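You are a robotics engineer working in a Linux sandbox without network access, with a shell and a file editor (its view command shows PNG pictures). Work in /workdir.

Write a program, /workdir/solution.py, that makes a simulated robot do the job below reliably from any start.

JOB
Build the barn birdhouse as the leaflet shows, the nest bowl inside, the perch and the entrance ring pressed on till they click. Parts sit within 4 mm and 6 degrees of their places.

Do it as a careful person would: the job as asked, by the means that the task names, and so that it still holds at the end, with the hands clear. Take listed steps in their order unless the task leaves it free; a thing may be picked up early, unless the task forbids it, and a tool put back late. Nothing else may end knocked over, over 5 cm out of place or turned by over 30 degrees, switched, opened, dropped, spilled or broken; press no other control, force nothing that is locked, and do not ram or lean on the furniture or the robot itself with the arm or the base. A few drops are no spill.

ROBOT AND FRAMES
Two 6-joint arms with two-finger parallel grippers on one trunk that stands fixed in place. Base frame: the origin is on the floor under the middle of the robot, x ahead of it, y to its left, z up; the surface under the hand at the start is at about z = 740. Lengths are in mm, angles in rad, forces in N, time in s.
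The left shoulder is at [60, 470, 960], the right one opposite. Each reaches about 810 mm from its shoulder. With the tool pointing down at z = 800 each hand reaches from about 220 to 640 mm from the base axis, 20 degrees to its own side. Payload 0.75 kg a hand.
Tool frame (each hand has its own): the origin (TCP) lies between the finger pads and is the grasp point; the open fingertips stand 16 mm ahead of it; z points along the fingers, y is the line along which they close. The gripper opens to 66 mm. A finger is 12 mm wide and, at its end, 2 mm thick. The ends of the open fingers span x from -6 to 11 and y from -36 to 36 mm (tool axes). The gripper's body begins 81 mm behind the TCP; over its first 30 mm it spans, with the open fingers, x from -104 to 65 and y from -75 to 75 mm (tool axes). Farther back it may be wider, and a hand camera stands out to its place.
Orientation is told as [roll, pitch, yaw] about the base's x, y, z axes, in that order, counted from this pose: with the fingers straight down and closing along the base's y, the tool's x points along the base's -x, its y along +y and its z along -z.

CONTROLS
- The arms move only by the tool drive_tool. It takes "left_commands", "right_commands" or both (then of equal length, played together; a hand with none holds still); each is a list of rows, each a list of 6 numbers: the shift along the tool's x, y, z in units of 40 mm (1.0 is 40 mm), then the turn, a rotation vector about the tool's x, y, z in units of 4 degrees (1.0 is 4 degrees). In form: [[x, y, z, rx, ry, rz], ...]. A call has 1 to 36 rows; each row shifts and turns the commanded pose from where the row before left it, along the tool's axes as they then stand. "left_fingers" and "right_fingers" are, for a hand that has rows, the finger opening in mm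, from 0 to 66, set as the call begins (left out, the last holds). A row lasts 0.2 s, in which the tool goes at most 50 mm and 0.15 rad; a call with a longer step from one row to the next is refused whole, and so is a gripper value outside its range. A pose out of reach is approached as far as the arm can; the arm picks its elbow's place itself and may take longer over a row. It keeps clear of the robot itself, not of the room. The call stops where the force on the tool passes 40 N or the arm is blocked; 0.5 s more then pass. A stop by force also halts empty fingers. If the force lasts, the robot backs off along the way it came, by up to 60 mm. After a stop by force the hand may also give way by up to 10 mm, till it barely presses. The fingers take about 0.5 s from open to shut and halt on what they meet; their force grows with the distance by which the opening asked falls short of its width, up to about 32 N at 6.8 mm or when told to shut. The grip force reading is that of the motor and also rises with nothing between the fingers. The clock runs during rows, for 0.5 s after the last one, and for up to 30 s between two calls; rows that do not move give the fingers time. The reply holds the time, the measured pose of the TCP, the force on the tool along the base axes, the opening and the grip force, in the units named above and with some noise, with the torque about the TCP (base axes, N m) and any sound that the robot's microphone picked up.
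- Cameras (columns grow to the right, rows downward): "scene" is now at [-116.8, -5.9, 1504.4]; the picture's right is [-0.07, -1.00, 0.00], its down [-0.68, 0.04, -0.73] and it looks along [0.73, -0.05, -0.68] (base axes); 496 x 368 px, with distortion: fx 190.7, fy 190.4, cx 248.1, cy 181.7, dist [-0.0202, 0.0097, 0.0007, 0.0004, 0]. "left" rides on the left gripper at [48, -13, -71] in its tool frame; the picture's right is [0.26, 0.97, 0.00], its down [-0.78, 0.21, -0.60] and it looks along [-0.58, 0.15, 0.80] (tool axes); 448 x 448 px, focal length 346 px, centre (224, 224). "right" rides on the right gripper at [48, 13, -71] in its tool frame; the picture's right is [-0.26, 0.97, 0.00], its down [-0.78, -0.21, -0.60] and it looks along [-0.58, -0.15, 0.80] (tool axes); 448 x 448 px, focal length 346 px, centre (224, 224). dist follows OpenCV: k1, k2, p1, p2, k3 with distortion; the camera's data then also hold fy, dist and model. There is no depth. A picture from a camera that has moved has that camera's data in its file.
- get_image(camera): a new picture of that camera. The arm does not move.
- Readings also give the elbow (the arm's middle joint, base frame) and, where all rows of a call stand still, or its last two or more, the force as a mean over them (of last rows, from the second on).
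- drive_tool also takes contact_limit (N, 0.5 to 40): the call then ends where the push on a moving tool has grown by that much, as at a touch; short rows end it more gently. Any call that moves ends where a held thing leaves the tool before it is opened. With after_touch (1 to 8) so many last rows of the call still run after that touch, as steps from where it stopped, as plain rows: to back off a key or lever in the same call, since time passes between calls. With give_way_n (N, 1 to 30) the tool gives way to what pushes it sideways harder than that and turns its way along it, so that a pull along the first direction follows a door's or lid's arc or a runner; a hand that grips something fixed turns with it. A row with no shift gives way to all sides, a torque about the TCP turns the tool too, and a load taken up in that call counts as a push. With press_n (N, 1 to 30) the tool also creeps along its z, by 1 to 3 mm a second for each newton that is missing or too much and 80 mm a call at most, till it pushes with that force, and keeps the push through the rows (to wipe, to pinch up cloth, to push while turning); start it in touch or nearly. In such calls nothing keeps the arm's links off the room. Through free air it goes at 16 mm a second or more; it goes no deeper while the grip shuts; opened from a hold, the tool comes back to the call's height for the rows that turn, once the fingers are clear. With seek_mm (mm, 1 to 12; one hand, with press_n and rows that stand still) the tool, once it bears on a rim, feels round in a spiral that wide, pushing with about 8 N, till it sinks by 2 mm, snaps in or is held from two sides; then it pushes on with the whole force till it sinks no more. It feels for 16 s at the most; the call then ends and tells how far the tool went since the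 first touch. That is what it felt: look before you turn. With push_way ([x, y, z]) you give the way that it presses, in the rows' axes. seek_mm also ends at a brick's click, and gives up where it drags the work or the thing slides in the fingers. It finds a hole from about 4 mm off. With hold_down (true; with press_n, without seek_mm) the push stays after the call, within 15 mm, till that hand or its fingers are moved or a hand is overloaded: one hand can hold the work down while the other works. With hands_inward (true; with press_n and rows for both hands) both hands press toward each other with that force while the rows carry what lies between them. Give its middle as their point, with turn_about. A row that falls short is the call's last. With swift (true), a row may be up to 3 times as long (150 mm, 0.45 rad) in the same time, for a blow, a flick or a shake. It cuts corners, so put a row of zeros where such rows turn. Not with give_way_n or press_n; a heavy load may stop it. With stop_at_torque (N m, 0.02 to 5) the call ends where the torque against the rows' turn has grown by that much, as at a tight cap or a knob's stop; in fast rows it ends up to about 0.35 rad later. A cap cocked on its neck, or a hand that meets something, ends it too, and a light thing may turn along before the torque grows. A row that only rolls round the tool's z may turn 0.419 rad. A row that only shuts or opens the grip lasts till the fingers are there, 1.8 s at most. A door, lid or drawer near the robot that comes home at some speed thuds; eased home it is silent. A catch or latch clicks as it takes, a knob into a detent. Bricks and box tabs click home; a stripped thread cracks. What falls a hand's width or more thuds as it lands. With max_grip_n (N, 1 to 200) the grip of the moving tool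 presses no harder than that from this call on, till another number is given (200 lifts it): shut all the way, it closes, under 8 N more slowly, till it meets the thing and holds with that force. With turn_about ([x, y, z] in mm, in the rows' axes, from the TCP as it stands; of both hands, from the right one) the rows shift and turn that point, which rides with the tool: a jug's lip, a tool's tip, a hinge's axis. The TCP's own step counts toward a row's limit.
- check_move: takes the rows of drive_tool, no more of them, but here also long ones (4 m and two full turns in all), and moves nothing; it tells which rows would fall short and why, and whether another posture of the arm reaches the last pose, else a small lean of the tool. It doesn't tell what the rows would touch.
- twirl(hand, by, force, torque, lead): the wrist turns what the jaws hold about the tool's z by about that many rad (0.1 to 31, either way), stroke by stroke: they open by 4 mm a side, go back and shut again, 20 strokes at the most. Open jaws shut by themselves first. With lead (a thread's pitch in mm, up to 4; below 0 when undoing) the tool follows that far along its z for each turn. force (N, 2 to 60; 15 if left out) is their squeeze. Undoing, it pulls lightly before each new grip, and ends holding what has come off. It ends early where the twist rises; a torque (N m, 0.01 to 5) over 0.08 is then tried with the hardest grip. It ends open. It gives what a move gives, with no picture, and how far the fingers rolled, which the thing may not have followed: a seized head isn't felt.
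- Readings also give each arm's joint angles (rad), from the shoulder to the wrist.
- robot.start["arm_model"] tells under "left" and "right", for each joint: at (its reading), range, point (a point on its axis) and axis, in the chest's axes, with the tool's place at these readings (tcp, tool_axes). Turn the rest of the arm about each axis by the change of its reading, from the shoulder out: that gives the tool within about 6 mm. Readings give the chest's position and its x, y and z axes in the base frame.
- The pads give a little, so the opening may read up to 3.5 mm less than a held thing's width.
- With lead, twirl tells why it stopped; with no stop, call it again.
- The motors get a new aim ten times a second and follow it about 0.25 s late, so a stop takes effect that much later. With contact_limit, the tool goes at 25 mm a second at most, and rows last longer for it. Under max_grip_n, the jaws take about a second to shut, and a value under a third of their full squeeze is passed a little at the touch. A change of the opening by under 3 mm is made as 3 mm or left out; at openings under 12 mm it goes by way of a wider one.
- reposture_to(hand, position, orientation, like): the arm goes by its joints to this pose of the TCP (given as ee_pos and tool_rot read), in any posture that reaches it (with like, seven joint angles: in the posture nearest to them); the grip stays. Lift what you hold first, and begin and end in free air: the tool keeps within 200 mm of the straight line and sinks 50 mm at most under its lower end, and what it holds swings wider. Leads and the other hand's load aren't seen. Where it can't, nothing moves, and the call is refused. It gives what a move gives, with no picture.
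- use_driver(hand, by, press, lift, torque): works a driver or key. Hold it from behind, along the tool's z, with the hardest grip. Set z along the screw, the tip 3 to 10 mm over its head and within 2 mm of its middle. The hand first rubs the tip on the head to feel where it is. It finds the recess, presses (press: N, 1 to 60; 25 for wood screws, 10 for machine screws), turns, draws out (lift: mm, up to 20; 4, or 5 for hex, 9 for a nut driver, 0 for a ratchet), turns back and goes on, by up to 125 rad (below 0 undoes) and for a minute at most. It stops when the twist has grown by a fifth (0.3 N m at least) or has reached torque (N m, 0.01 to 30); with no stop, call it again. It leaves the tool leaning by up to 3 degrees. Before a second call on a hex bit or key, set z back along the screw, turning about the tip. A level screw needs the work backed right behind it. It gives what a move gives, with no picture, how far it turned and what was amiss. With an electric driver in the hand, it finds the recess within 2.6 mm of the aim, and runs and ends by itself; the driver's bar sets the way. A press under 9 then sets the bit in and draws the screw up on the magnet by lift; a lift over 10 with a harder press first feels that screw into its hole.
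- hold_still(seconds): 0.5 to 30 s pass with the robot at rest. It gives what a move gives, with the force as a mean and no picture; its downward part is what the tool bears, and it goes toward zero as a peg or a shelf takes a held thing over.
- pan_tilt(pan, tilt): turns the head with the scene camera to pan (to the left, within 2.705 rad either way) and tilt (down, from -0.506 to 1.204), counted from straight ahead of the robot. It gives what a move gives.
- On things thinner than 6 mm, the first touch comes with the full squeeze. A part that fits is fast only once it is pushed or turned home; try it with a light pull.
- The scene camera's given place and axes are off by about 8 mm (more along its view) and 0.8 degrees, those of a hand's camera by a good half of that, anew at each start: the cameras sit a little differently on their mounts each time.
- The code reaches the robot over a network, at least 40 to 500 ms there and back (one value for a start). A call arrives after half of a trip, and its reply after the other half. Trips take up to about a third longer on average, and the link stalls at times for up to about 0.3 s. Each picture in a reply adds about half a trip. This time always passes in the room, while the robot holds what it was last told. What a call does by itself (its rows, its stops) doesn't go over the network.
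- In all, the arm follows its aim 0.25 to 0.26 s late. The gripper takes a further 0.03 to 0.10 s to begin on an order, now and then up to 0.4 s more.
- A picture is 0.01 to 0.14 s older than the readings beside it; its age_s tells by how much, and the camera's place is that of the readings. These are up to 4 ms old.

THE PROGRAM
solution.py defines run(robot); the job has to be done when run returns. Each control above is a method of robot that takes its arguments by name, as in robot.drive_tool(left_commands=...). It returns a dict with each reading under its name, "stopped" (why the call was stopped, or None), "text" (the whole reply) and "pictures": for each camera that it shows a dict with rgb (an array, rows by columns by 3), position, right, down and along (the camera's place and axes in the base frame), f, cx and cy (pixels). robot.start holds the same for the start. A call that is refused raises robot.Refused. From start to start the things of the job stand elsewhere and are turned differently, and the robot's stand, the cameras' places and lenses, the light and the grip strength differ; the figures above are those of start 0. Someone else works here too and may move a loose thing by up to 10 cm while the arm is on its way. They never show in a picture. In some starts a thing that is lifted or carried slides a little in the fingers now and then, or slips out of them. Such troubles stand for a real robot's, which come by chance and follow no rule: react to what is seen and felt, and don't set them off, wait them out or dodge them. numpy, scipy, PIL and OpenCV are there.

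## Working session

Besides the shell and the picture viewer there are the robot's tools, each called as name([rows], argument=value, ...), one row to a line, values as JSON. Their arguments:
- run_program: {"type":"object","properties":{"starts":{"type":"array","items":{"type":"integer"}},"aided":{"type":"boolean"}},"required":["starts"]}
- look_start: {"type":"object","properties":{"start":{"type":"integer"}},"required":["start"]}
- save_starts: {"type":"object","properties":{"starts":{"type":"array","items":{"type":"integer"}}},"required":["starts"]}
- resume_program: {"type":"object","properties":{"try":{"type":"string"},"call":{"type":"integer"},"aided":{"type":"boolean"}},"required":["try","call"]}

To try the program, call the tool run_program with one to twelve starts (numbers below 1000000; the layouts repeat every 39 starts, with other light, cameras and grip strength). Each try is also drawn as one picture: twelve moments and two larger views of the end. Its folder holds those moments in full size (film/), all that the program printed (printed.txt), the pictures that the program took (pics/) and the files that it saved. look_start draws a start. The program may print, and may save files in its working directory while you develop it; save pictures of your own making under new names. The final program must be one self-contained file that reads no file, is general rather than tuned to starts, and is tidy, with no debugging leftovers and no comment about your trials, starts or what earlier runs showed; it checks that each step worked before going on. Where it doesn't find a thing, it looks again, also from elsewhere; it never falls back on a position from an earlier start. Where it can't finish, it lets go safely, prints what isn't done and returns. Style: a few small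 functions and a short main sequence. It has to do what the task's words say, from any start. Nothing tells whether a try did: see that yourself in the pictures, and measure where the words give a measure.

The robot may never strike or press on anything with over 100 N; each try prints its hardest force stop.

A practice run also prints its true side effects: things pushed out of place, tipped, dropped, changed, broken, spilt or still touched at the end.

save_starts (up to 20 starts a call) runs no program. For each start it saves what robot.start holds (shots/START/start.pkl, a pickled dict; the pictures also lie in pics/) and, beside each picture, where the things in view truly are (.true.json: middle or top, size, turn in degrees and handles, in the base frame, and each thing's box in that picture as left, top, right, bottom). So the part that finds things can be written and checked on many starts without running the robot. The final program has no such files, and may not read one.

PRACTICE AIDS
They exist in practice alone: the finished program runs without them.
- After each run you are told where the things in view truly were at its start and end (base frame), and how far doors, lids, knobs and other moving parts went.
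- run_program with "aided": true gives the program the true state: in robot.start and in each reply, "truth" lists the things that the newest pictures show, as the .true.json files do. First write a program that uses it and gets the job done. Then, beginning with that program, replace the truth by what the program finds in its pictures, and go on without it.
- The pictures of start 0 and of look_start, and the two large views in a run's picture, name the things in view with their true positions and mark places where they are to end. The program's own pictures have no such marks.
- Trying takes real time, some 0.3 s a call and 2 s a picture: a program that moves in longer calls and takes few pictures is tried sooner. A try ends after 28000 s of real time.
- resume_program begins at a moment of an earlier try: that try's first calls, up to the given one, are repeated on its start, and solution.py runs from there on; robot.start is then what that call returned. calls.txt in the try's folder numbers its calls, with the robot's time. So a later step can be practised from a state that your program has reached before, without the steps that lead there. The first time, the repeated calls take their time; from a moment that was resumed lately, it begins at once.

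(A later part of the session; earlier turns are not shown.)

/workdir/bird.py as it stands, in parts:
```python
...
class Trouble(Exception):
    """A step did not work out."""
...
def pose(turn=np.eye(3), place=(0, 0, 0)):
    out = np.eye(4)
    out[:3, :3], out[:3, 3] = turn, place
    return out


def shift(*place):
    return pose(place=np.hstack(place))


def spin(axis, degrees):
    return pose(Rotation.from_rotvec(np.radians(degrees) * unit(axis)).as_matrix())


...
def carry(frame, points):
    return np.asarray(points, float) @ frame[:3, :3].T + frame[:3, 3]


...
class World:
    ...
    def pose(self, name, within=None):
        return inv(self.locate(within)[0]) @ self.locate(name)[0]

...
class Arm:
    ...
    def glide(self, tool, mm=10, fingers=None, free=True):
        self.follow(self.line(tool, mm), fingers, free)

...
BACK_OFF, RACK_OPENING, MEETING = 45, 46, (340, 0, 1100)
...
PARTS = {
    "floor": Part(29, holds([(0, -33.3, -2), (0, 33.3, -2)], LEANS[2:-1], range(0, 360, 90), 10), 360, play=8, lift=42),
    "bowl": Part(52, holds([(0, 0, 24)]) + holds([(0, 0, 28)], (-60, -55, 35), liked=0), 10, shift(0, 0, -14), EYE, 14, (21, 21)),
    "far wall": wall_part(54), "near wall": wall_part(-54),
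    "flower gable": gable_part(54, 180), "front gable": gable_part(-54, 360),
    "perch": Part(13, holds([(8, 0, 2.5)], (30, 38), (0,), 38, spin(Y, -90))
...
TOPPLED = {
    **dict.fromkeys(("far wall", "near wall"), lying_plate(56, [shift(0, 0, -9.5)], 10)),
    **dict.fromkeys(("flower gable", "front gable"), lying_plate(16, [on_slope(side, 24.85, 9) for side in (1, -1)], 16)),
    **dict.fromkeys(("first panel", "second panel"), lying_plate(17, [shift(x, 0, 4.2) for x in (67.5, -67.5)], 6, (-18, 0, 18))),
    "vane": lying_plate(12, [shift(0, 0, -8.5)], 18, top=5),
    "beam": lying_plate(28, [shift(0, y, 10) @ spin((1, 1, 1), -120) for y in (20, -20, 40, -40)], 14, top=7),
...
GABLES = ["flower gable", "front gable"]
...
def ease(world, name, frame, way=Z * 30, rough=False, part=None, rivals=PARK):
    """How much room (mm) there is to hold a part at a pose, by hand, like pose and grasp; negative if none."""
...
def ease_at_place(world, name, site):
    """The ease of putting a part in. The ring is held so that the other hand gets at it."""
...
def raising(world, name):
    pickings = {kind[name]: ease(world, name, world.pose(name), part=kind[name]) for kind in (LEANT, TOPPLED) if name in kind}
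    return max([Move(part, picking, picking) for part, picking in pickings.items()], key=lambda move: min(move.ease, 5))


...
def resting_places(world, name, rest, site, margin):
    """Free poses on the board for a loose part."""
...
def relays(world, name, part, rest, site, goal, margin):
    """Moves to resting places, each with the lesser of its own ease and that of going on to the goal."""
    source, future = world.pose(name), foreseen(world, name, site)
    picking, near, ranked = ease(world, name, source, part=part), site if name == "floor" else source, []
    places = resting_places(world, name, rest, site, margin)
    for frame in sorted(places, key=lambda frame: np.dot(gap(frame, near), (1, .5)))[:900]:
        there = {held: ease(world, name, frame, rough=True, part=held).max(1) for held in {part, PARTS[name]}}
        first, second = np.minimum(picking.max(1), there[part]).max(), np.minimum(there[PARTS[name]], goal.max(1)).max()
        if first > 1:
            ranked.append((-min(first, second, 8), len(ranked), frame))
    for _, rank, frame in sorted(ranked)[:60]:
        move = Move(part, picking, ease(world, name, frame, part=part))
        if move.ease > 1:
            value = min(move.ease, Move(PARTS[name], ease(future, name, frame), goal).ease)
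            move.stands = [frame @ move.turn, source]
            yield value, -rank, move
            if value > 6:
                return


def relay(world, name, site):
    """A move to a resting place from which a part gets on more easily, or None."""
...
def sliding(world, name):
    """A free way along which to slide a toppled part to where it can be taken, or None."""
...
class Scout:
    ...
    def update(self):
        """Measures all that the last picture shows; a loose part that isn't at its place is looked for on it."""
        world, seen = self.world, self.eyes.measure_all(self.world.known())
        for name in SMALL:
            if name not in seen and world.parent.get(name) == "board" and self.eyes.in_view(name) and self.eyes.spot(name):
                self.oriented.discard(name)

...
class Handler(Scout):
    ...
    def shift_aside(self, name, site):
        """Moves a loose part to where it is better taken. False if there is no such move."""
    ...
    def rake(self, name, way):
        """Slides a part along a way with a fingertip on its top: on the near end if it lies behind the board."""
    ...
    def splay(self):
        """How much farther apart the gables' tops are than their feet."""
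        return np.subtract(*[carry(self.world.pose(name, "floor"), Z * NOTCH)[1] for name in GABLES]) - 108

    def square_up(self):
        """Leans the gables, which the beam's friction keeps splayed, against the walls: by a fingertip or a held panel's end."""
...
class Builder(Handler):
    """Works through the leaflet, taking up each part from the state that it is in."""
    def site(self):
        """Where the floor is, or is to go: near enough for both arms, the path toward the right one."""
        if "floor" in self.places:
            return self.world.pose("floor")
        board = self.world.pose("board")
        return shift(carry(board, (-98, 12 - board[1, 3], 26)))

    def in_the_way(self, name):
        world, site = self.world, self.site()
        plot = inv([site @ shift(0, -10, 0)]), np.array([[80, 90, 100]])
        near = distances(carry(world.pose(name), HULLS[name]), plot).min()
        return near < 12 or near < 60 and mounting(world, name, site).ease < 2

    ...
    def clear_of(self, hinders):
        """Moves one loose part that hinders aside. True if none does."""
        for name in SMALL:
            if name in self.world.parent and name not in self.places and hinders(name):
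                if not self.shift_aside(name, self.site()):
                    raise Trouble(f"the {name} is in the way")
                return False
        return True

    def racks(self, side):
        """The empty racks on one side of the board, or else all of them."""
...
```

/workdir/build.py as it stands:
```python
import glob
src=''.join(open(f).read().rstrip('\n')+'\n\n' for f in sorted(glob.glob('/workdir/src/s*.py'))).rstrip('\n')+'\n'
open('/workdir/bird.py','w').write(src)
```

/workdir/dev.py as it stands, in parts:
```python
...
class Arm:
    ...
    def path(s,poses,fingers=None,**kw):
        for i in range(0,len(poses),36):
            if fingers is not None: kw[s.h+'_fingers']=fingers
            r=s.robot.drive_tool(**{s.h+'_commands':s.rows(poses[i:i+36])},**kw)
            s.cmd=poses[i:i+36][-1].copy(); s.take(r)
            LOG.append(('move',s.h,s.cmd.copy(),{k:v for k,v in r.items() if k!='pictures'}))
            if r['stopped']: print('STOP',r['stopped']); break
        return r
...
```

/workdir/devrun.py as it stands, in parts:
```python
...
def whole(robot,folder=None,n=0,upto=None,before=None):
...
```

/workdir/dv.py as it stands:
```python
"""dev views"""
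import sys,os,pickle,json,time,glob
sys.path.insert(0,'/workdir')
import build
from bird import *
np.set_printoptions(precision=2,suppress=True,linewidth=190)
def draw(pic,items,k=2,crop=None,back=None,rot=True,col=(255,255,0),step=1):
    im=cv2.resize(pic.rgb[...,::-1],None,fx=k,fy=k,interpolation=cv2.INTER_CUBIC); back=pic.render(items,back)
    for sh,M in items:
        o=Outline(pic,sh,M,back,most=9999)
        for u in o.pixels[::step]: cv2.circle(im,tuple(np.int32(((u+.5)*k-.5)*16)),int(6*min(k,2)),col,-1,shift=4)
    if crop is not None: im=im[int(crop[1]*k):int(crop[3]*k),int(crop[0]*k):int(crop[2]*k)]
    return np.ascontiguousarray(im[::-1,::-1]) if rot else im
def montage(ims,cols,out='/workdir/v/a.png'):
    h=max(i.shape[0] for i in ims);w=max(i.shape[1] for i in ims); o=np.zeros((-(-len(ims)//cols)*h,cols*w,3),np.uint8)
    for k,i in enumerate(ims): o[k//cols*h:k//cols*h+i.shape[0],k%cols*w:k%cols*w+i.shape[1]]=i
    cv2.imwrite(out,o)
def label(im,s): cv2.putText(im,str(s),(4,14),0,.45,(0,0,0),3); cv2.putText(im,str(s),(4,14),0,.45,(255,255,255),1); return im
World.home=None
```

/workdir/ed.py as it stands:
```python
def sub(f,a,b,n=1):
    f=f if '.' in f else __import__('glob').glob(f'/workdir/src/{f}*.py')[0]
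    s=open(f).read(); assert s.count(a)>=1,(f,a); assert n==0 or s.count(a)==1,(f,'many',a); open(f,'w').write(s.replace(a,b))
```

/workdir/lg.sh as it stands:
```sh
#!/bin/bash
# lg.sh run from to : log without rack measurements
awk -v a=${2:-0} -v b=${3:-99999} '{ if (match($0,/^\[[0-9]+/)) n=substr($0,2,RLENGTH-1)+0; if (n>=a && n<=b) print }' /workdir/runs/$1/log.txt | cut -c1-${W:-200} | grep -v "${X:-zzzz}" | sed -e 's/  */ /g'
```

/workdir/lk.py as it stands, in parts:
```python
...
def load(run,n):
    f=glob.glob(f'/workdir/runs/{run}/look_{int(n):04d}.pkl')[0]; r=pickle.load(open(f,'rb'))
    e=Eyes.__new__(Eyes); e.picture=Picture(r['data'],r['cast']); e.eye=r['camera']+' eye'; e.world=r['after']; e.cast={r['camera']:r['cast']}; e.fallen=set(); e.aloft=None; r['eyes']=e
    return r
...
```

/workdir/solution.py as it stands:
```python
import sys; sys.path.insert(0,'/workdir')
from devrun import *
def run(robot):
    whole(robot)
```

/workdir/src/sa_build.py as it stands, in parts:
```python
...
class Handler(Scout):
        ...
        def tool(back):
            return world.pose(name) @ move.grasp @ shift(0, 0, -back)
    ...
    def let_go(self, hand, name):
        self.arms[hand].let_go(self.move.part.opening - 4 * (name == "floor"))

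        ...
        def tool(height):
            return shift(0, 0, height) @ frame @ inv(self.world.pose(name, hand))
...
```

```bash
cd /workdir && python lk.py 062_start448 57 59 69 72 c=4 >/dev/null; X='\] \+[lrs] \|settle\|sight' ./lg.sh 062_start449 50 130 | cut -c1-130 | head -30; X='\] \+[lrs] \|settle' ./lg.sh 062_start459 0 999 | grep -B7 -A3 TROUBLE | cut -c1-130
```

```text
[58 201s] entered [-5.18 5.96 -8.82 -1.05 -0.62 0.24]
[60 204s] TROUBLE the way to the floor is blocked
[60 204s] plan floor right 1.0 z [ 0. 0.57 -0.82]
[60 204s] relay floor left 2.604219487898419 [535.76 -16.7 771.85]
[67 222s] entered [-1.15 1.64 -2.49 -0.18 -0.16 -0.15]
[68 223s] gripped floor 27.0 [ 2.97 -0.26 -0.81 -0.16 0.24 -0.36]
[69 225s] skid [-0.83 1.06 1.11 0.82 0.65 1.73]
[71 228s] in hand floor 26.9 [-2.54 2.86 1.02 0.5 2.12 0.5 ]
[71 228s] level route 1 [1. 1. 1. 1. 1.] 0.007133077130712868
[78 244s] set down [-0.07 0.46 0.7 0.36 -0.03 -0.13]
[81 248s] plan floor right 2.7 z [ 0. 0.5 -0.87]
[94 277s] entered [ 4.61 -1.73 -3.37 0.39 0.34 0.27]
[95 279s] gripped floor 26.8 [ 5.18 -0.84 -3.39 0.38 0.45 0.17]
[96 281s] skid [ 0.89 1.06 1.03 -0.57 0.78 -1.92]
[98 284s] in hand floor 26.8 [-5.22 -2.85 4.39 -1.91 6.26 -0.46]
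[98 284s] level route 1 [ 24. 3. 1. 1. 1. 1. 1. 1. 1. 1. 1. 1. 4. 103. 104. 104. 105. 105. 104. 104. 104. 104. 104. 104. 100. 3. 1
[99 295s] !! drive_tool stopped in row 13 (right hand): the held thing left the tool; the commanded pose is now the measured one N
[99 295s] TROUBLE the floor is not where it was
[103 302s] spot score floor 0.97
[103 302s] board [495.43 33.09 745.77 -0.13 0.26 0.19]
[103 302s] plan floor left -15.5 z [ 0. 0.17 -0.98]
[103 302s] relay floor left 5.863928411684434 [415.64 7.89 772.19]
[113 329s] entered [ 0.08 -0.51 -0.89 -0.16 0.01 0.06]
[114 330s] gripped floor 26.9 [ 0.09 0.7 -0.43 -0.26 0.24 -0.09]
[115 332s] skid [-0.73 1.07 1.06 -0.03 0.41 0.04]
[116 335s] !! drive_tool stopped in row 10 (left hand): the arm was blocked; the commanded pose is now the measured one None time:
[116 335s] TROUBLE the left arm was stopped
[116 335s] level route 1 [392. 14. 1. 1. 1. 1. 1.] 0.7460242056114326
[123 357s] set down [ 1.37 -0.06 0.12 0.24 -0.63 -0.28]
[126 361s] plan floor left 9.6 z [ 0.5 -0. -0.87]
[268 586s] slide [ 0.61 1.65 -10.71 0.72 0.65 -0.07] 10.3
[270 586s] sight [ 0.47 -0. -10.94 0.02 0.83 -0.45] 10.5
[271 594s] slide [ 0.5 -0.59 -11.25 -0.08 0.78 -0.5 ] 10.8
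[273 594s] sight [ -0.03 0.16 -11.28 0.27 1.13 -0.15] 10.7
[274 601s] slide [ 0.35 -0.5 -11.59 0.32 0.97 -0.34] 11.1
[276 601s] sight [ 0.18 -0.11 -11.29 0.46 0.94 -0.11] 10.8
[280 606s] sight [ 0.1 -0.06 -11.87 0.26 0.53 -0.06] 11.6
[280 606s] TROUBLE the front gable is not where it was
[286 630s] off front gable 13.9 5.2
[286 630s] plan front gable right 6.6 z [ 0.5 -0. -0.87]
[293 642s] gripped front gable 7.4 [ 0.88 0.1 -0.68 0.15 0.17 -0.56]
[295 644s] in hand front gable 7.4 [-2.45 -0.28 0.31 0.47 -2.67 -0.04]
[299 652s] sight [ 1.6 -17.33 16.91 -1.19 -1.21 0.18] 0
[299 652s] TROUBLE the floor is not where it was
[302 666s] board [ 450.13 -121.95 745.89 -0.14 0.03 -0.51]
[306 680s] sight [ 2.93 -13.96 23.41 -0.32 -0.38 0.25] 0
[308 685s] hover [-0.03 -2.95 6.55 -0.09 0.06 -0.09] -6.6
--
[636 1317s] sight [ 0.04 0.28 -11.1 -0.24 0.27 0.03] 11.1
[636 1317s] splay False
[636 1317s] off cupola 1.4 0.2
[636 1317s] == checkpoint cupola
[640 1336s] orient hat 3.4284317 4.5499372
[640 1336s] plan hat left 10.7 z [-0.62 0. -0.79]
[648 1348s] gripped hat 36.6 [-1.33 -0.8 -0.51 0.28 -0.01 0.19]
[650 1352s] TROUBLE the fingers missed the hat
[650 1352s] plan hat left 8.8 z [-0.34 0. -0.94]
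[659 1365s] gripped hat 25.1 [ 0.58 0.57 0.32 -0.14 -0.09 0.03]
[661 1367s] in hand hat 25.1 [ 0.68 -0.34 -1.26 0.63 0.04 0.44]
```

View /workdir/v/a.png

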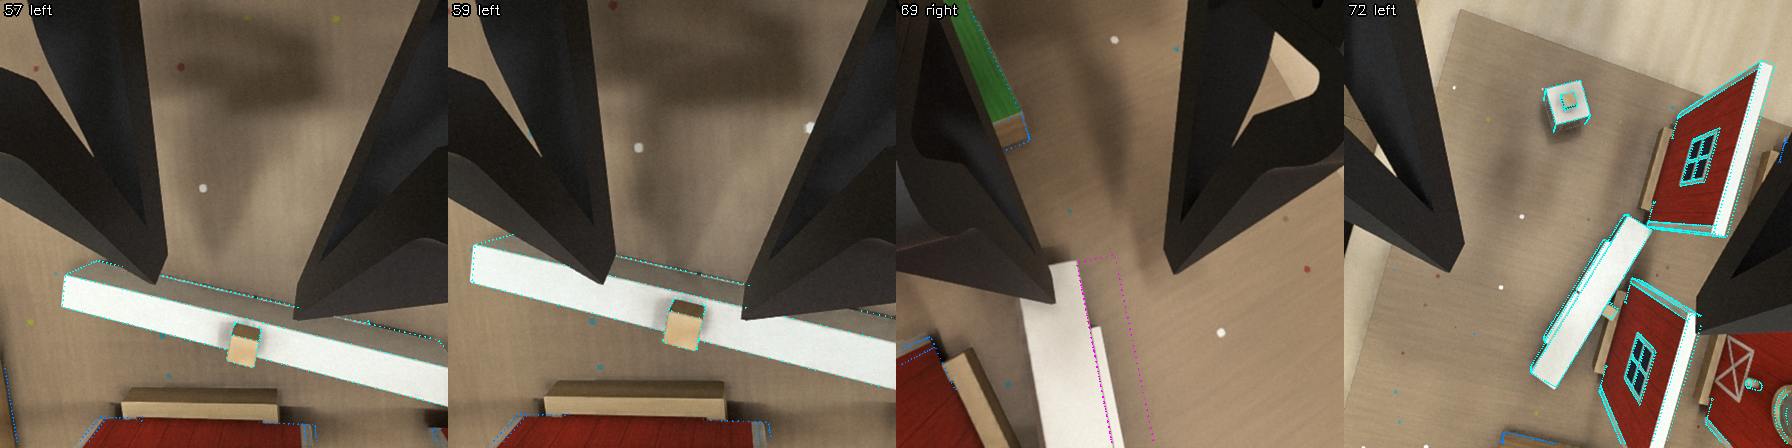

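```bash
cd /workdir && python - <<'E'
from ed import sub
sub('s8','''    places = resting_places(world, name, rest, site, margin)
''','''    if name == "beam" and source[2, 2] > .9:
        picking = np.minimum(picking, np.where(part.spare, 2, np.inf))
    places = resting_places(world, name, rest, site, margin)
''')
sub('sa','''                if not self.shift_aside(name, self.site()):
                    raise Trouble(f"the {name} is in the way")
''','''                if not self.shift_aside(name, self.site()):
                    way = sliding(self.world, name) if name in TOPPLED else None
                    if way is None:
                        raise Trouble(f"the {name} is in the way")
                    self.rake(name, way)
''')
E
python build.py; cat > t68.py <<'E'
from lk import *
import bird,time; bird.log=lambda *a:None
b=pickle.load(open('runs/062_start448/ck_0054.pkl','rb')); t=time.time()
m=relay(b.world,'beam',b.site()); print(m.hand,m.ease,m.grasp[:3,2:].T.round(2),m.stands[0][:3,3],time.time()-t)
w=pickle.load(open('runs/062_start448/look_0072.pkl','rb'))['after']; b.world.__dict__.update(w.__dict__)
print(b.world.pose('beam').round(2)); print('raising',raising(b.world,'beam').ease,'sliding',sliding(b.world,'beam'),b.in_the_way('beam'))
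by_peg = np.where(PARTS['beam'].spare, 12, -20) + 0 * ease_at_place(b.world,'beam',b.site())
print(len(resting_places(b.world,'beam',shift(0, 0, 7) @ spin(Y, 90),b.site(),16)), ease(b.world,'beam',b.world.pose('beam'),part=TOPPLED['beam']).max((1,2)))
E
python t68.py; sed -n '/^27[0-9] \|^28[0-2] /p' runs/062_start459/moves.txt | cut -c1-150; python lk.py 062_start459 275 276 279 280 c=4 >/dev/null;  X='\] \+[lrs] \|settle' ./lg.sh 062_start459 240 268 | grep "plan\|in hand\|gripped\|hamp"
```

```text
right 6.78273059763596 [[-0.   -0.5  -0.87]
 [ 0.   58.29 21.76]] [ 311.41 -243.86  749.62] 1.3179805278778076
[[  0.02   0.29   0.96 442.02]
 [  0.     0.96  -0.29 133.25]
 [ -1.     0.     0.02 752.1 ]
 [  0.     0.     0.     1.  ]]
raising -2.8453123215612024 sliding [ -6.   -10.39   0.  ] True
78 [-4.01 -2.25]
271 593.7 drive_tool left 29 [324.7 -27.9 871.6] F [-0. 10.  3.] w 7.4 q [-1.345, 0.956, 1.069, 0.933, 1.153, 1.41]
274 601.4 drive_tool left 29 [324.9 -28.7 871.2] F [-2. 11.  5.] w 7.4 q [-1.346, 0.958, 1.068, 0.939, 1.152, 1.408]
277 604.0 drive_tool left 4 [325.2 -28.3 870.5] F [ 2. -5.  4.] w 38.1 q [-1.347, 0.96, 1.072, 0.948, 1.152, 1.405]
278 606.2 drive_tool left 8 [287.8 -22.8 878.9] F [  3. -11.  -4.] w 38.2 q [-1.416, 0.927, 1.1, 0.911, 1.236, 1.403]
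281 616.9 drive_tool left 36 [ 247.3  409.7 1065.8] F [ 5. -2.  4.] w 38.2 q [-0.258, -0.492, 1.959, -0.053, 1.459, 0.054]
282 617.8 drive_tool left 1 [ 247.3  409.7 1065.8] F [ 5. -2.  3.] w 38.2 q [-0.257, -0.492, 1.959, -0.054, 1.459, 0.055]
[246 534s] gripped front gable 7.4 [-2.55 1.04 0.81 -0.38 -0.01 -0.08]
[248 536s] in hand front gable 7.4 [ 1.87 -0.09 0.96 0.77 0.26 0.07]
[255 562s] hampered? 2.9 -0.2 0.41
```

View /workdir/v/a.png

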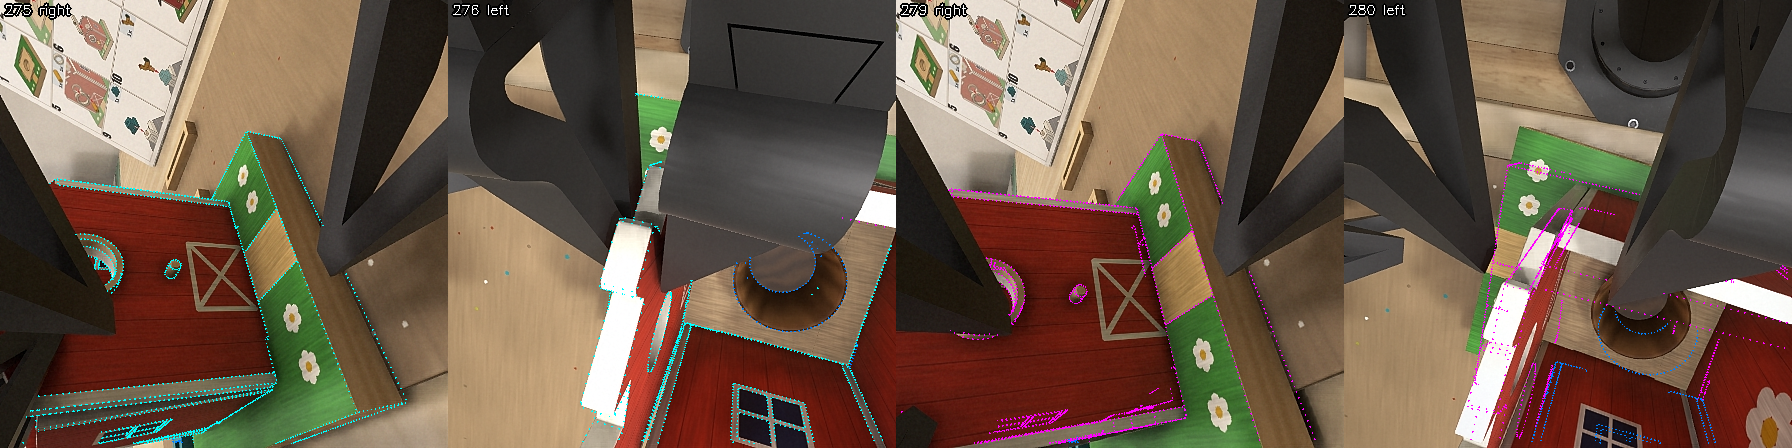

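```bash
cd /workdir && python - <<'E'
from ed import sub
sub('s6','''    def let_go(self, opening):
''','''    def let_go(self, opening, rise=0):
''')
sub('s6','''        self.glide(self.tool() @ shift(0, 0, -BACK_OFF), 7)
''','''        self.glide(shift(Z * rise) @ self.tool() @ shift(0, 0, -BACK_OFF), 7)
''')
sub('sa','''        self.arms[hand].let_go(self.move.part.opening - 4 * (name == "floor"))
''','''        """Opens the fingers and backs off; from a gable, rising clear of the walls."""
        rise = 22 * (name in GABLES) * (1 - abs(self.world.pose(hand)[2, 2]))
        self.arms[hand].let_go(self.move.part.opening - 4 * (name == "floor"), rise)
''')
E
python build.py; grep -n "checkpoint beam\|checkpoint first panel" runs/062_start449/log.txt; a=$(grep "checkpoint beam" runs/062_start449/log.txt | sed 's/\[\([0-9]*\).*/\1/'); b=$(grep "checkpoint first panel" runs/062_start449/log.txt | sed 's/\[\([0-9]*\).*/\1/'); X='\] \+[lrs] \|settle\|sight' ./lg.sh 062_start449 $a $b | cut -c1-120; cat t62.py; python t62.py 060_start443 505 615 | cut -c1-150; grep -n "nudge" src/sa_build.py
```

```text
914:[548 1186s] == checkpoint beam
1508:[791 1678s] == checkpoint first panel
[548 1186s] splay 1.0401864928155078
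[548 1186s] off beam 1.4 0.3
[548 1186s] == checkpoint beam
[548 1186s] plan first panel right 3.3 z [-0.77 0. -0.64]
[558 1207s] gripped first panel 6.9 [ 0.33 -0.24 0.81 -0.27 0.06 -0.04]
[560 1209s] in hand first panel 6.8 [-1.9 -0.7 1.29 -0.05 -1.57 -0.31]
[568 1229s] hover [ 1.35 -0.71 5.25 -0.55 1.09 -0.35] -5.8
[568 1229s] hampered? 1.6 2.0 0.13
[578 1244s] hover [-1.05 0.87 3.26 -0.05 0.6 0.17] -3.4
[579 1246s] slide [-0.5 -0.14 0.47 -0.08 1.95 -0.09] -0.7
[590 1261s] hover [-0.13 -0.52 1.49 -0.03 0.6 0.04] -1.6
[591 1263s] slide [-0.1 -0.42 -2.19 -0.02 2.03 -0.13] 1.9
[604 1281s] hover [-0.16 1.19 3.17 0.02 0.29 -0.04] -3.2
[605 1284s] slide [-1.24 1.36 0.71 -0.12 1.28 0.14] -0.9
[618 1301s] hover [-0.31 -0.03 2.71 -0.25 0.74 -0.1 ] -3.0
[619 1303s] slide [-0.67 0.06 0.82 0.1 1.97 -0.11] -1.1
[622 1310s] slide [ 0.76 -0.81 -2.82 0.06 -0.05 0.03] 2.8
[625 1314s] slide [ 0.36 -1.63 -5.03 1.46 -0.25 -0.02] 3.8
[628 1323s] slide [ 1. -2.15 -5.51 2.14 0.01 -0. ] 3.8
[631 1331s] slide [ 1.35 -0.65 -5.94 2.5 -0.24 -0.45] 3.9
[634 1340s] slide [ 2.38 0.89 -6.87 3.39 -0.36 -0.74] 4.1
[637 1344s] TROUBLE the first panel sticks
[639 1358s] touching 12.0
[653 1389s] nudge left [ 0.29 1.64 -4.66] [ 0.62 1.23 -4.21]
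[654 1391s] nudge right [ 5.03 -2.16 -2.31] [ 2.42 -2.36 -2.07]
[662 1412s] hover [-0.25 -0.6 5.19 -0.73 1.16 0.04] -5.9
[662 1412s] hampered? 1.7 0.3 -0.1
[666 1417s] hover [ 0.17 0.04 1.06 -0.44 0.78 -0.2 ] -1.5
[667 1419s] slide [-0.46 -0.81 1.08 -0.03 2.07 0.04] -1.3
[676 1430s] hover [-0.12 -0.2 1.08 -0.1 1.31 -0.05] -1.3
[677 1432s] slide [-0.23 -0.73 0.93 0.07 1.99 -0.17] -1.2
[681 1437s] TROUBLE the first panel does not go in
[698 1478s] touching 12.0
[711 1507s] nudge left [-0.14 3.47 -3.88] [ 0.32 3.08 -3.41]
[712 1509s] nudge right [ 8.32 -4.09 1.03] [ 4.18 -5.36 -0.46]
[718 1524s] TROUBLE the right arm can't go straight there
[720 1540s] touching 12.0
[732 1567s] nudge left [-2.18 -1.43 -0.86] [-1.76 -1.54 -0.62]
[733 1570s] nudge right [ 5.22 -1.69 -2.4 ] [ 2.34 -1.82 -1.94]
[735 1574s] TROUBLE the right arm does not reach that far
[756 1623s] hover [-0.34 -1.26 5.55 -0.59 0.05 -0.13] -6.0
[756 1623s] hampered? 4.8 3.9 0.1
[764 1634s] hover [-0.14 0.19 2.09 -0.1 -0.24 0.21] -2.2
[765 1636s] slide [ 0.26 0.01 -1.33 -0.04 0.89 -0.17] 1.2
[775 1649s] hover [-0.38 0.37 1.37 -0.16 0.09 -0.05] -1.5
[776 1651s] slide [-1.04 0.88 -3.57 -0.52 1.49 -0.04] 3.0
[779 1655s] slide [-0.47 0.46 -5.48 0.45 -0.18 0.24] 5.1
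[782 1664s] slide [ 0.73 -0.48 -8.08 0.51 -0.68 -0.22] 7.6
[785 1672s] slide [ 0.42 0.37 -9.45 0.88 -0.23 -0.41] 8.7
[787 1672s] lean 0.2 [np.float64(54.5), np.float64(-54.2)]
[791 1678s] splay False
[791 1678s] off first panel 1.3 0.5
[791 1678s] == checkpoint first panel
[791 1678s] plan second panel right 3.5 z [-0.77 0. -0.64]
from lk import *
np.set_printoptions(precision=1,suppress=True,linewidth=200)
run,a,b=sys.argv[1],int(sys.argv[2]),int(sys.argv[3])
for f in sorted(glob.glob(f'/workdir/runs/{run}/look_*.pkl')):
    n=int(f[-8:-4])
    if a<=n<=b:
        r=pickle.load(open(f,'rb')); w=r['after']
        print(n,r['camera'][0],'floor',to_twist(w.pose('floor'))[:2],'top',np.array([carry(w.pose(g,'floor'),Z*NOTCH)[1]-y for g,y in zip(GABLES,(54,-54))]),'foot',np.array([w.pose(g,'floor')[1:3,3]-[y,0] for g,y in zip(GABLES,(54,-54))]).ravel(),'beam',w.pose('beam','floor')[:3,3],[x[0] for x in r['fits'] if x[2] and 'gable' in x[0]])
505 r floor [397.3  11.8] top [ 0.8 -1.1] foot [-0.  -0.3 -0.1 -0. ] beam [  0.7  -1.6 122.6] ['front gable']
512 l floor [397.2  11.4] top [ 1.  -1.1] foot [-0.1 -0.4 -0.1 -0. ] beam [  0.7  -1.5 122.6] ['flower gable', 'front gable']
513 r floor [397.3  11.7] top [ 0.7 -1.2] foot [-0.2 -0.4  0.1  0.1] beam [  0.7  -1.8 122.6] ['front gable']
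519 l floor [397.4  11.5] top [ 0.8 -1.2] foot [ 0.1 -0.   0.2  0.1] beam [  0.5  -1.7 122.5] ['flower gable']
526 r floor [397.4  11.5] top [ 0.8 -1.2] foot [ 0.1 -0.   0.2  0.1] beam [  0.5  -1.7 122.5] []
536 l floor [396.9  12.1] top [ 0.7 -2.1] foot [ 0.  -0.3 -0.3 -0.1] beam [  0.1  -2.5 122.9] ['flower gable', 'front gable']
537 r floor [397.   12.2] top [ 0.6 -2. ] foot [ 0.  -0.3 -0.2  0.1] beam [  0.   -2.6 122.9] ['front gable']
540 l floor [396.8  12.2] top [ 0.6 -2. ] foot [ 0.1 -0.3 -0.3  0.1] beam [  0.   -2.7 122.7] ['flower gable', 'front gable']
541 r floor [396.9  12.2] top [ 0.6 -2.1] foot [ 0.1 -0.3 -0.4  0.2] beam [  0.   -2.7 122.7] ['front gable']
547 l floor [396.9  12. ] top [ 0.7 -2.3] foot [ 0.1 -0.4 -0.3  0.1] beam [  0.1  -3.  122.6] ['flower gable', 'front gable']
548 r floor [397.   11.8] top [ 0.9 -2.2] foot [ 0.1 -0.4 -0.3  0.1] beam [ -0.   -2.8 122.6] ['front gable']
550 l floor [396.8  12. ] top [ 0.9 -2.4] foot [ 0.2 -0.4 -0.2  0. ] beam [  0.1  -3.  122.5] ['flower gable', 'front gable']
551 r floor [396.9  11.8] top [ 1.  -2.3] foot [ 0.3 -0.4 -0.3  0.1] beam [  0.1  -2.9 122.5] ['front gable']
557 l floor [396.7  12. ] top [ 0.6 -2.4] foot [ 0.3 -0.6 -0.2 -0. ] beam [  0.2  -3.3 122.5] ['flower gable', 'front gable']
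558 r floor [396.6  11.6] top [ 1.  -2.1] foot [ 0.4 -0.6 -0.4 -0. ] beam [  0.2  -3.  122.5] ['front gable']
563 r floor [396.6  11.6] top [ 1.  -2.1] foot [ 0.4 -0.6 -0.4 -0. ] beam [  0.2  -3.  122.5] []
567 r floor [396.6  11.6] top [ 1.  -2.1] foot [ 0.4 -0.6 -0.4 -0. ] beam [  0.2  -3.  122.5] []
573 r floor [396.6  11.6] top [ 1.  -2.1] foot [ 0.4 -0.6 -0.4 -0. ] beam [  0.2  -3.  122.5] []
576 l floor [397.3  11.9] top [ 0.8 -2.1] foot [ 0.1  0.3 -0.6  0. ] beam [ -0.   -3.  122.5] ['flower gable']
581 r floor [397.3  11.9] top [ 0.8 -2.1] foot [ 0.1  0.3 -0.6  0. ] beam [ -0.   -3.  122.5] []
593 l floor [397.2  12.1] top [ 6.4 -3.5] foot [ 0.4  0.  -0.2  0. ] beam [  0.   -0.  123.5] ['flower gable', 'front gable']
594 r floor [397.2  12. ] top [ 6.4 -3.3] foot [ 0.4  0.  -0.2  0. ] beam [ -0.   -0.  123.5] ['front gable']
598 l floor [397.6  11.6] top [ 6.8 -2.9] foot [ 0.6  0.5  0.2 -0.1] beam [  0.    0.  123.5] ['flower gable']
606 r floor [397.6  11.6] top [ 6.8 -2.9] foot [ 0.6  0.5  0.2 -0.1] beam [  0.    0.  123.5] []
254:            log('nudge', hand, to_twist(inv(world.pose('floor', None)) @ arm.tool() @ inv(touches[hand][0]))[:3], (world.pose(hand, 'floor') - touches[hand][0])[:3, 3])
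```

```bash
cd /workdir && sed -n 250,258p src/sa_build.py | cut -c1-130; cat > t69.py <<'E'
from lk import *
import re
np.set_printoptions(precision=1,suppress=True,linewidth=200)
def tops(w): return np.array([carry(w.pose(g,'floor'),Z*NOTCH)[1]-y for g,y in zip(GABLES,(54,-54))])
for run in sorted(glob.glob('/workdir/runs/0*_start*')):
    run=run.split('/')[-1]
    if run[:3] not in sys.argv[1:]: continue
    L=[l for l in open(f'/workdir/runs/{run}/log.txt').read().splitlines() if l[:1]=='[']
    num=lambda l:int(l[1:].split()[0])
    ck={l.split('checkpoint ')[1]:num(l) for l in L if 'checkpoint' in l}
    looks=sorted(int(f[-8:-4]) for f in glob.glob(f'/workdir/runs/{run}/look_*.pkl'))
    W=lambda k:pickle.load(open(f'/workdir/runs/{run}/look_{k:04d}.pkl','rb'))['after']
    for i,l in enumerate(L):
        if 'nudge right' in l and num(l)>ck.get('beam',0):
            s=[num(x) for x in L[i:] if '] sight' in x]
            if not s: continue
            print(run[4:],num(l),'L',re.findall(r'\[[^\]]*\]',L[i-1])[-1],'R',re.findall(r'\[[^\]]*\]',l)[-1],tops(W([k for k in looks if k<num(l)][-1])),'->',tops(W([k for k in looks if k<=s[0]][-1])))
E
python t69.py 051 053 057 058 060 061 062
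```

```text
            arm.glide(tool(hand, -9), 8)
            arm.settle(tool(hand, -9), 1)
        for hand, arm in self.arms.items():
            arm.follow(backward(hand, [tool(hand, depth) for depth in np.linspace(-8, 2, 8)]), free=False)
            log('nudge', hand, to_twist(inv(world.pose('floor', None)) @ arm.tool() @ inv(touches[hand][0]))[:3], (world.pose(hand
        for hand, arm in self.arms.items():
            arm.glide(tool(hand, -40), 8)
        for name in [*GABLES, "beam"]:
            world.put(name, "floor", self.places[name], world.slack(name) * 2)
start386 538 L [-1.3  -1.54 -1.77] R [ 0.85 -0.24 -0.27] [ 0.1 -1.9] -> [ 0.  -0.3]
start391 494 L [-1.05 -0.92 -1.19] R [ 1.    0.91 -0.46] [ 0.5 -1.5] -> [ 0.7 -6.5]
start391 554 L [ 0.83 -0.44  0.09] R [ 0.58  0.91 -1.22] [ 1.  -5.9] -> [0.3 0.4]
start393 584 L [-1.82 -1.44 -0.57] R [-0.14  0.71 -2.22] [ 0.4 -1.8] -> [1. 1.]
start406 585 L [ 0.23 -1.33 -0.94] R [ 1.26 -0.35 -1.28] [ 0.8 -1.4] -> [ 0.3 -6.4]
start406 645 L [ 0.53  2.36 -1.22] R [ 6.63 -5.68  0.27] [ 0.6 -6.3] -> [4.8 0.3]
start406 665 L [ 0.5  -1.16 -0.29] R [ 0.48 -0.23 -1.24] [ 5.6 -0.2] -> [-0.6 -0.7]
start437 532 L [-1.   -1.44 -0.89] R [ 2.52 -2.06 -2.77] [-1.7 -4.2] -> [0.8 0.4]
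start439 602 L [-1.33 -1.21 -2.22] R [ 0.28  0.9  -0.91] [ 1.  -0.5] -> [0.9 0.6]
start440 646 L [-1.58 -0.17 -3.05] R [-0.19  1.2  -1.11] [ 0.7 -5.3] -> [1.3 1.3]
start443 531 L [-0.12 -1.26 -2.76] R [ 1.3  -0.38 -0.24] [ 0.8 -1.2] -> [ 0.6 -2. ]
start443 588 L [ 2.03  3.5  -1.76] R [ 5.42 -6.35 -0.02] [ 0.8 -2.1] -> [ 6.4 -3.3]
start443 611 L [ 1.13 -1.03 -0.29] R [-0.46 -0.74 -2.1 ] [ 6.8 -2.9] -> [0.7 0.1]
start443 675 L [ 0.72 -0.23 -1.56] R [-0.69  0.11  0.25] [ 0.7 -1. ] -> [0.5 0.9]
start187 588 L [-0.05 -1.54 -1.07] R [ 0.86 -1.46 -1.54] [ 0.4 -1.7] -> [ 1.2 -6. ]
start187 643 L [ 0.54 -0.67 -1.02] R [ 0.67 -0.97 -0.96] [ 1.  -5.3] -> [0.4 0.5]
start449 654 L [ 0.62  1.23 -4.21] R [ 2.42 -2.36 -2.07] [-0.5 -2.1] -> [ 0.4 -7. ]
start449 712 L [ 0.32  3.08 -3.41] R [ 4.18 -5.36 -0.46] [-0.9 -8.2] -> [-0.7 -7.7]
start449 733 L [-1.76 -1.54 -0.62] R [ 2.34 -1.82 -1.94] [ 0.2 -6.7] -> [ 0.3 -0. ]
start451 530 L [-0.09 -1.91 -1.31] R [ 0.52 -0.93 -1.65] [ 1.9 -0.5] -> [-0.7 -0.2]
```

```bash
cd /workdir && python - <<'E'
from ed import sub
sub('sa','''                touch = shift(-inward * 134 - Z * 15) @ PARTS[arm.load].place @ self.move.turn @ world.pose(hand, arm.load)
''','''                below_beam = shift(-inward * 134 - Z * 15) @ PARTS[arm.load].place @ shift(0, 0, -13)
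                touch = below_beam @ self.move.turn @ world.pose(hand, arm.load)
''')
E
python build.py; cat > nudger.py <<'E'
import sys; sys.path.insert(0,'/workdir')
from devrun import *
def run(robot):
    fit,done=Builder.fit,set()
    def fit2(s,name):
        if 'panel' in name and name not in done and s.splay()<=1.6: s.square_up()
        done.add(name); return fit(s,name)
    Builder.fit=fit2
    whole(robot)
E
cp nudger.py solution.py
```

```text
(no output)
```

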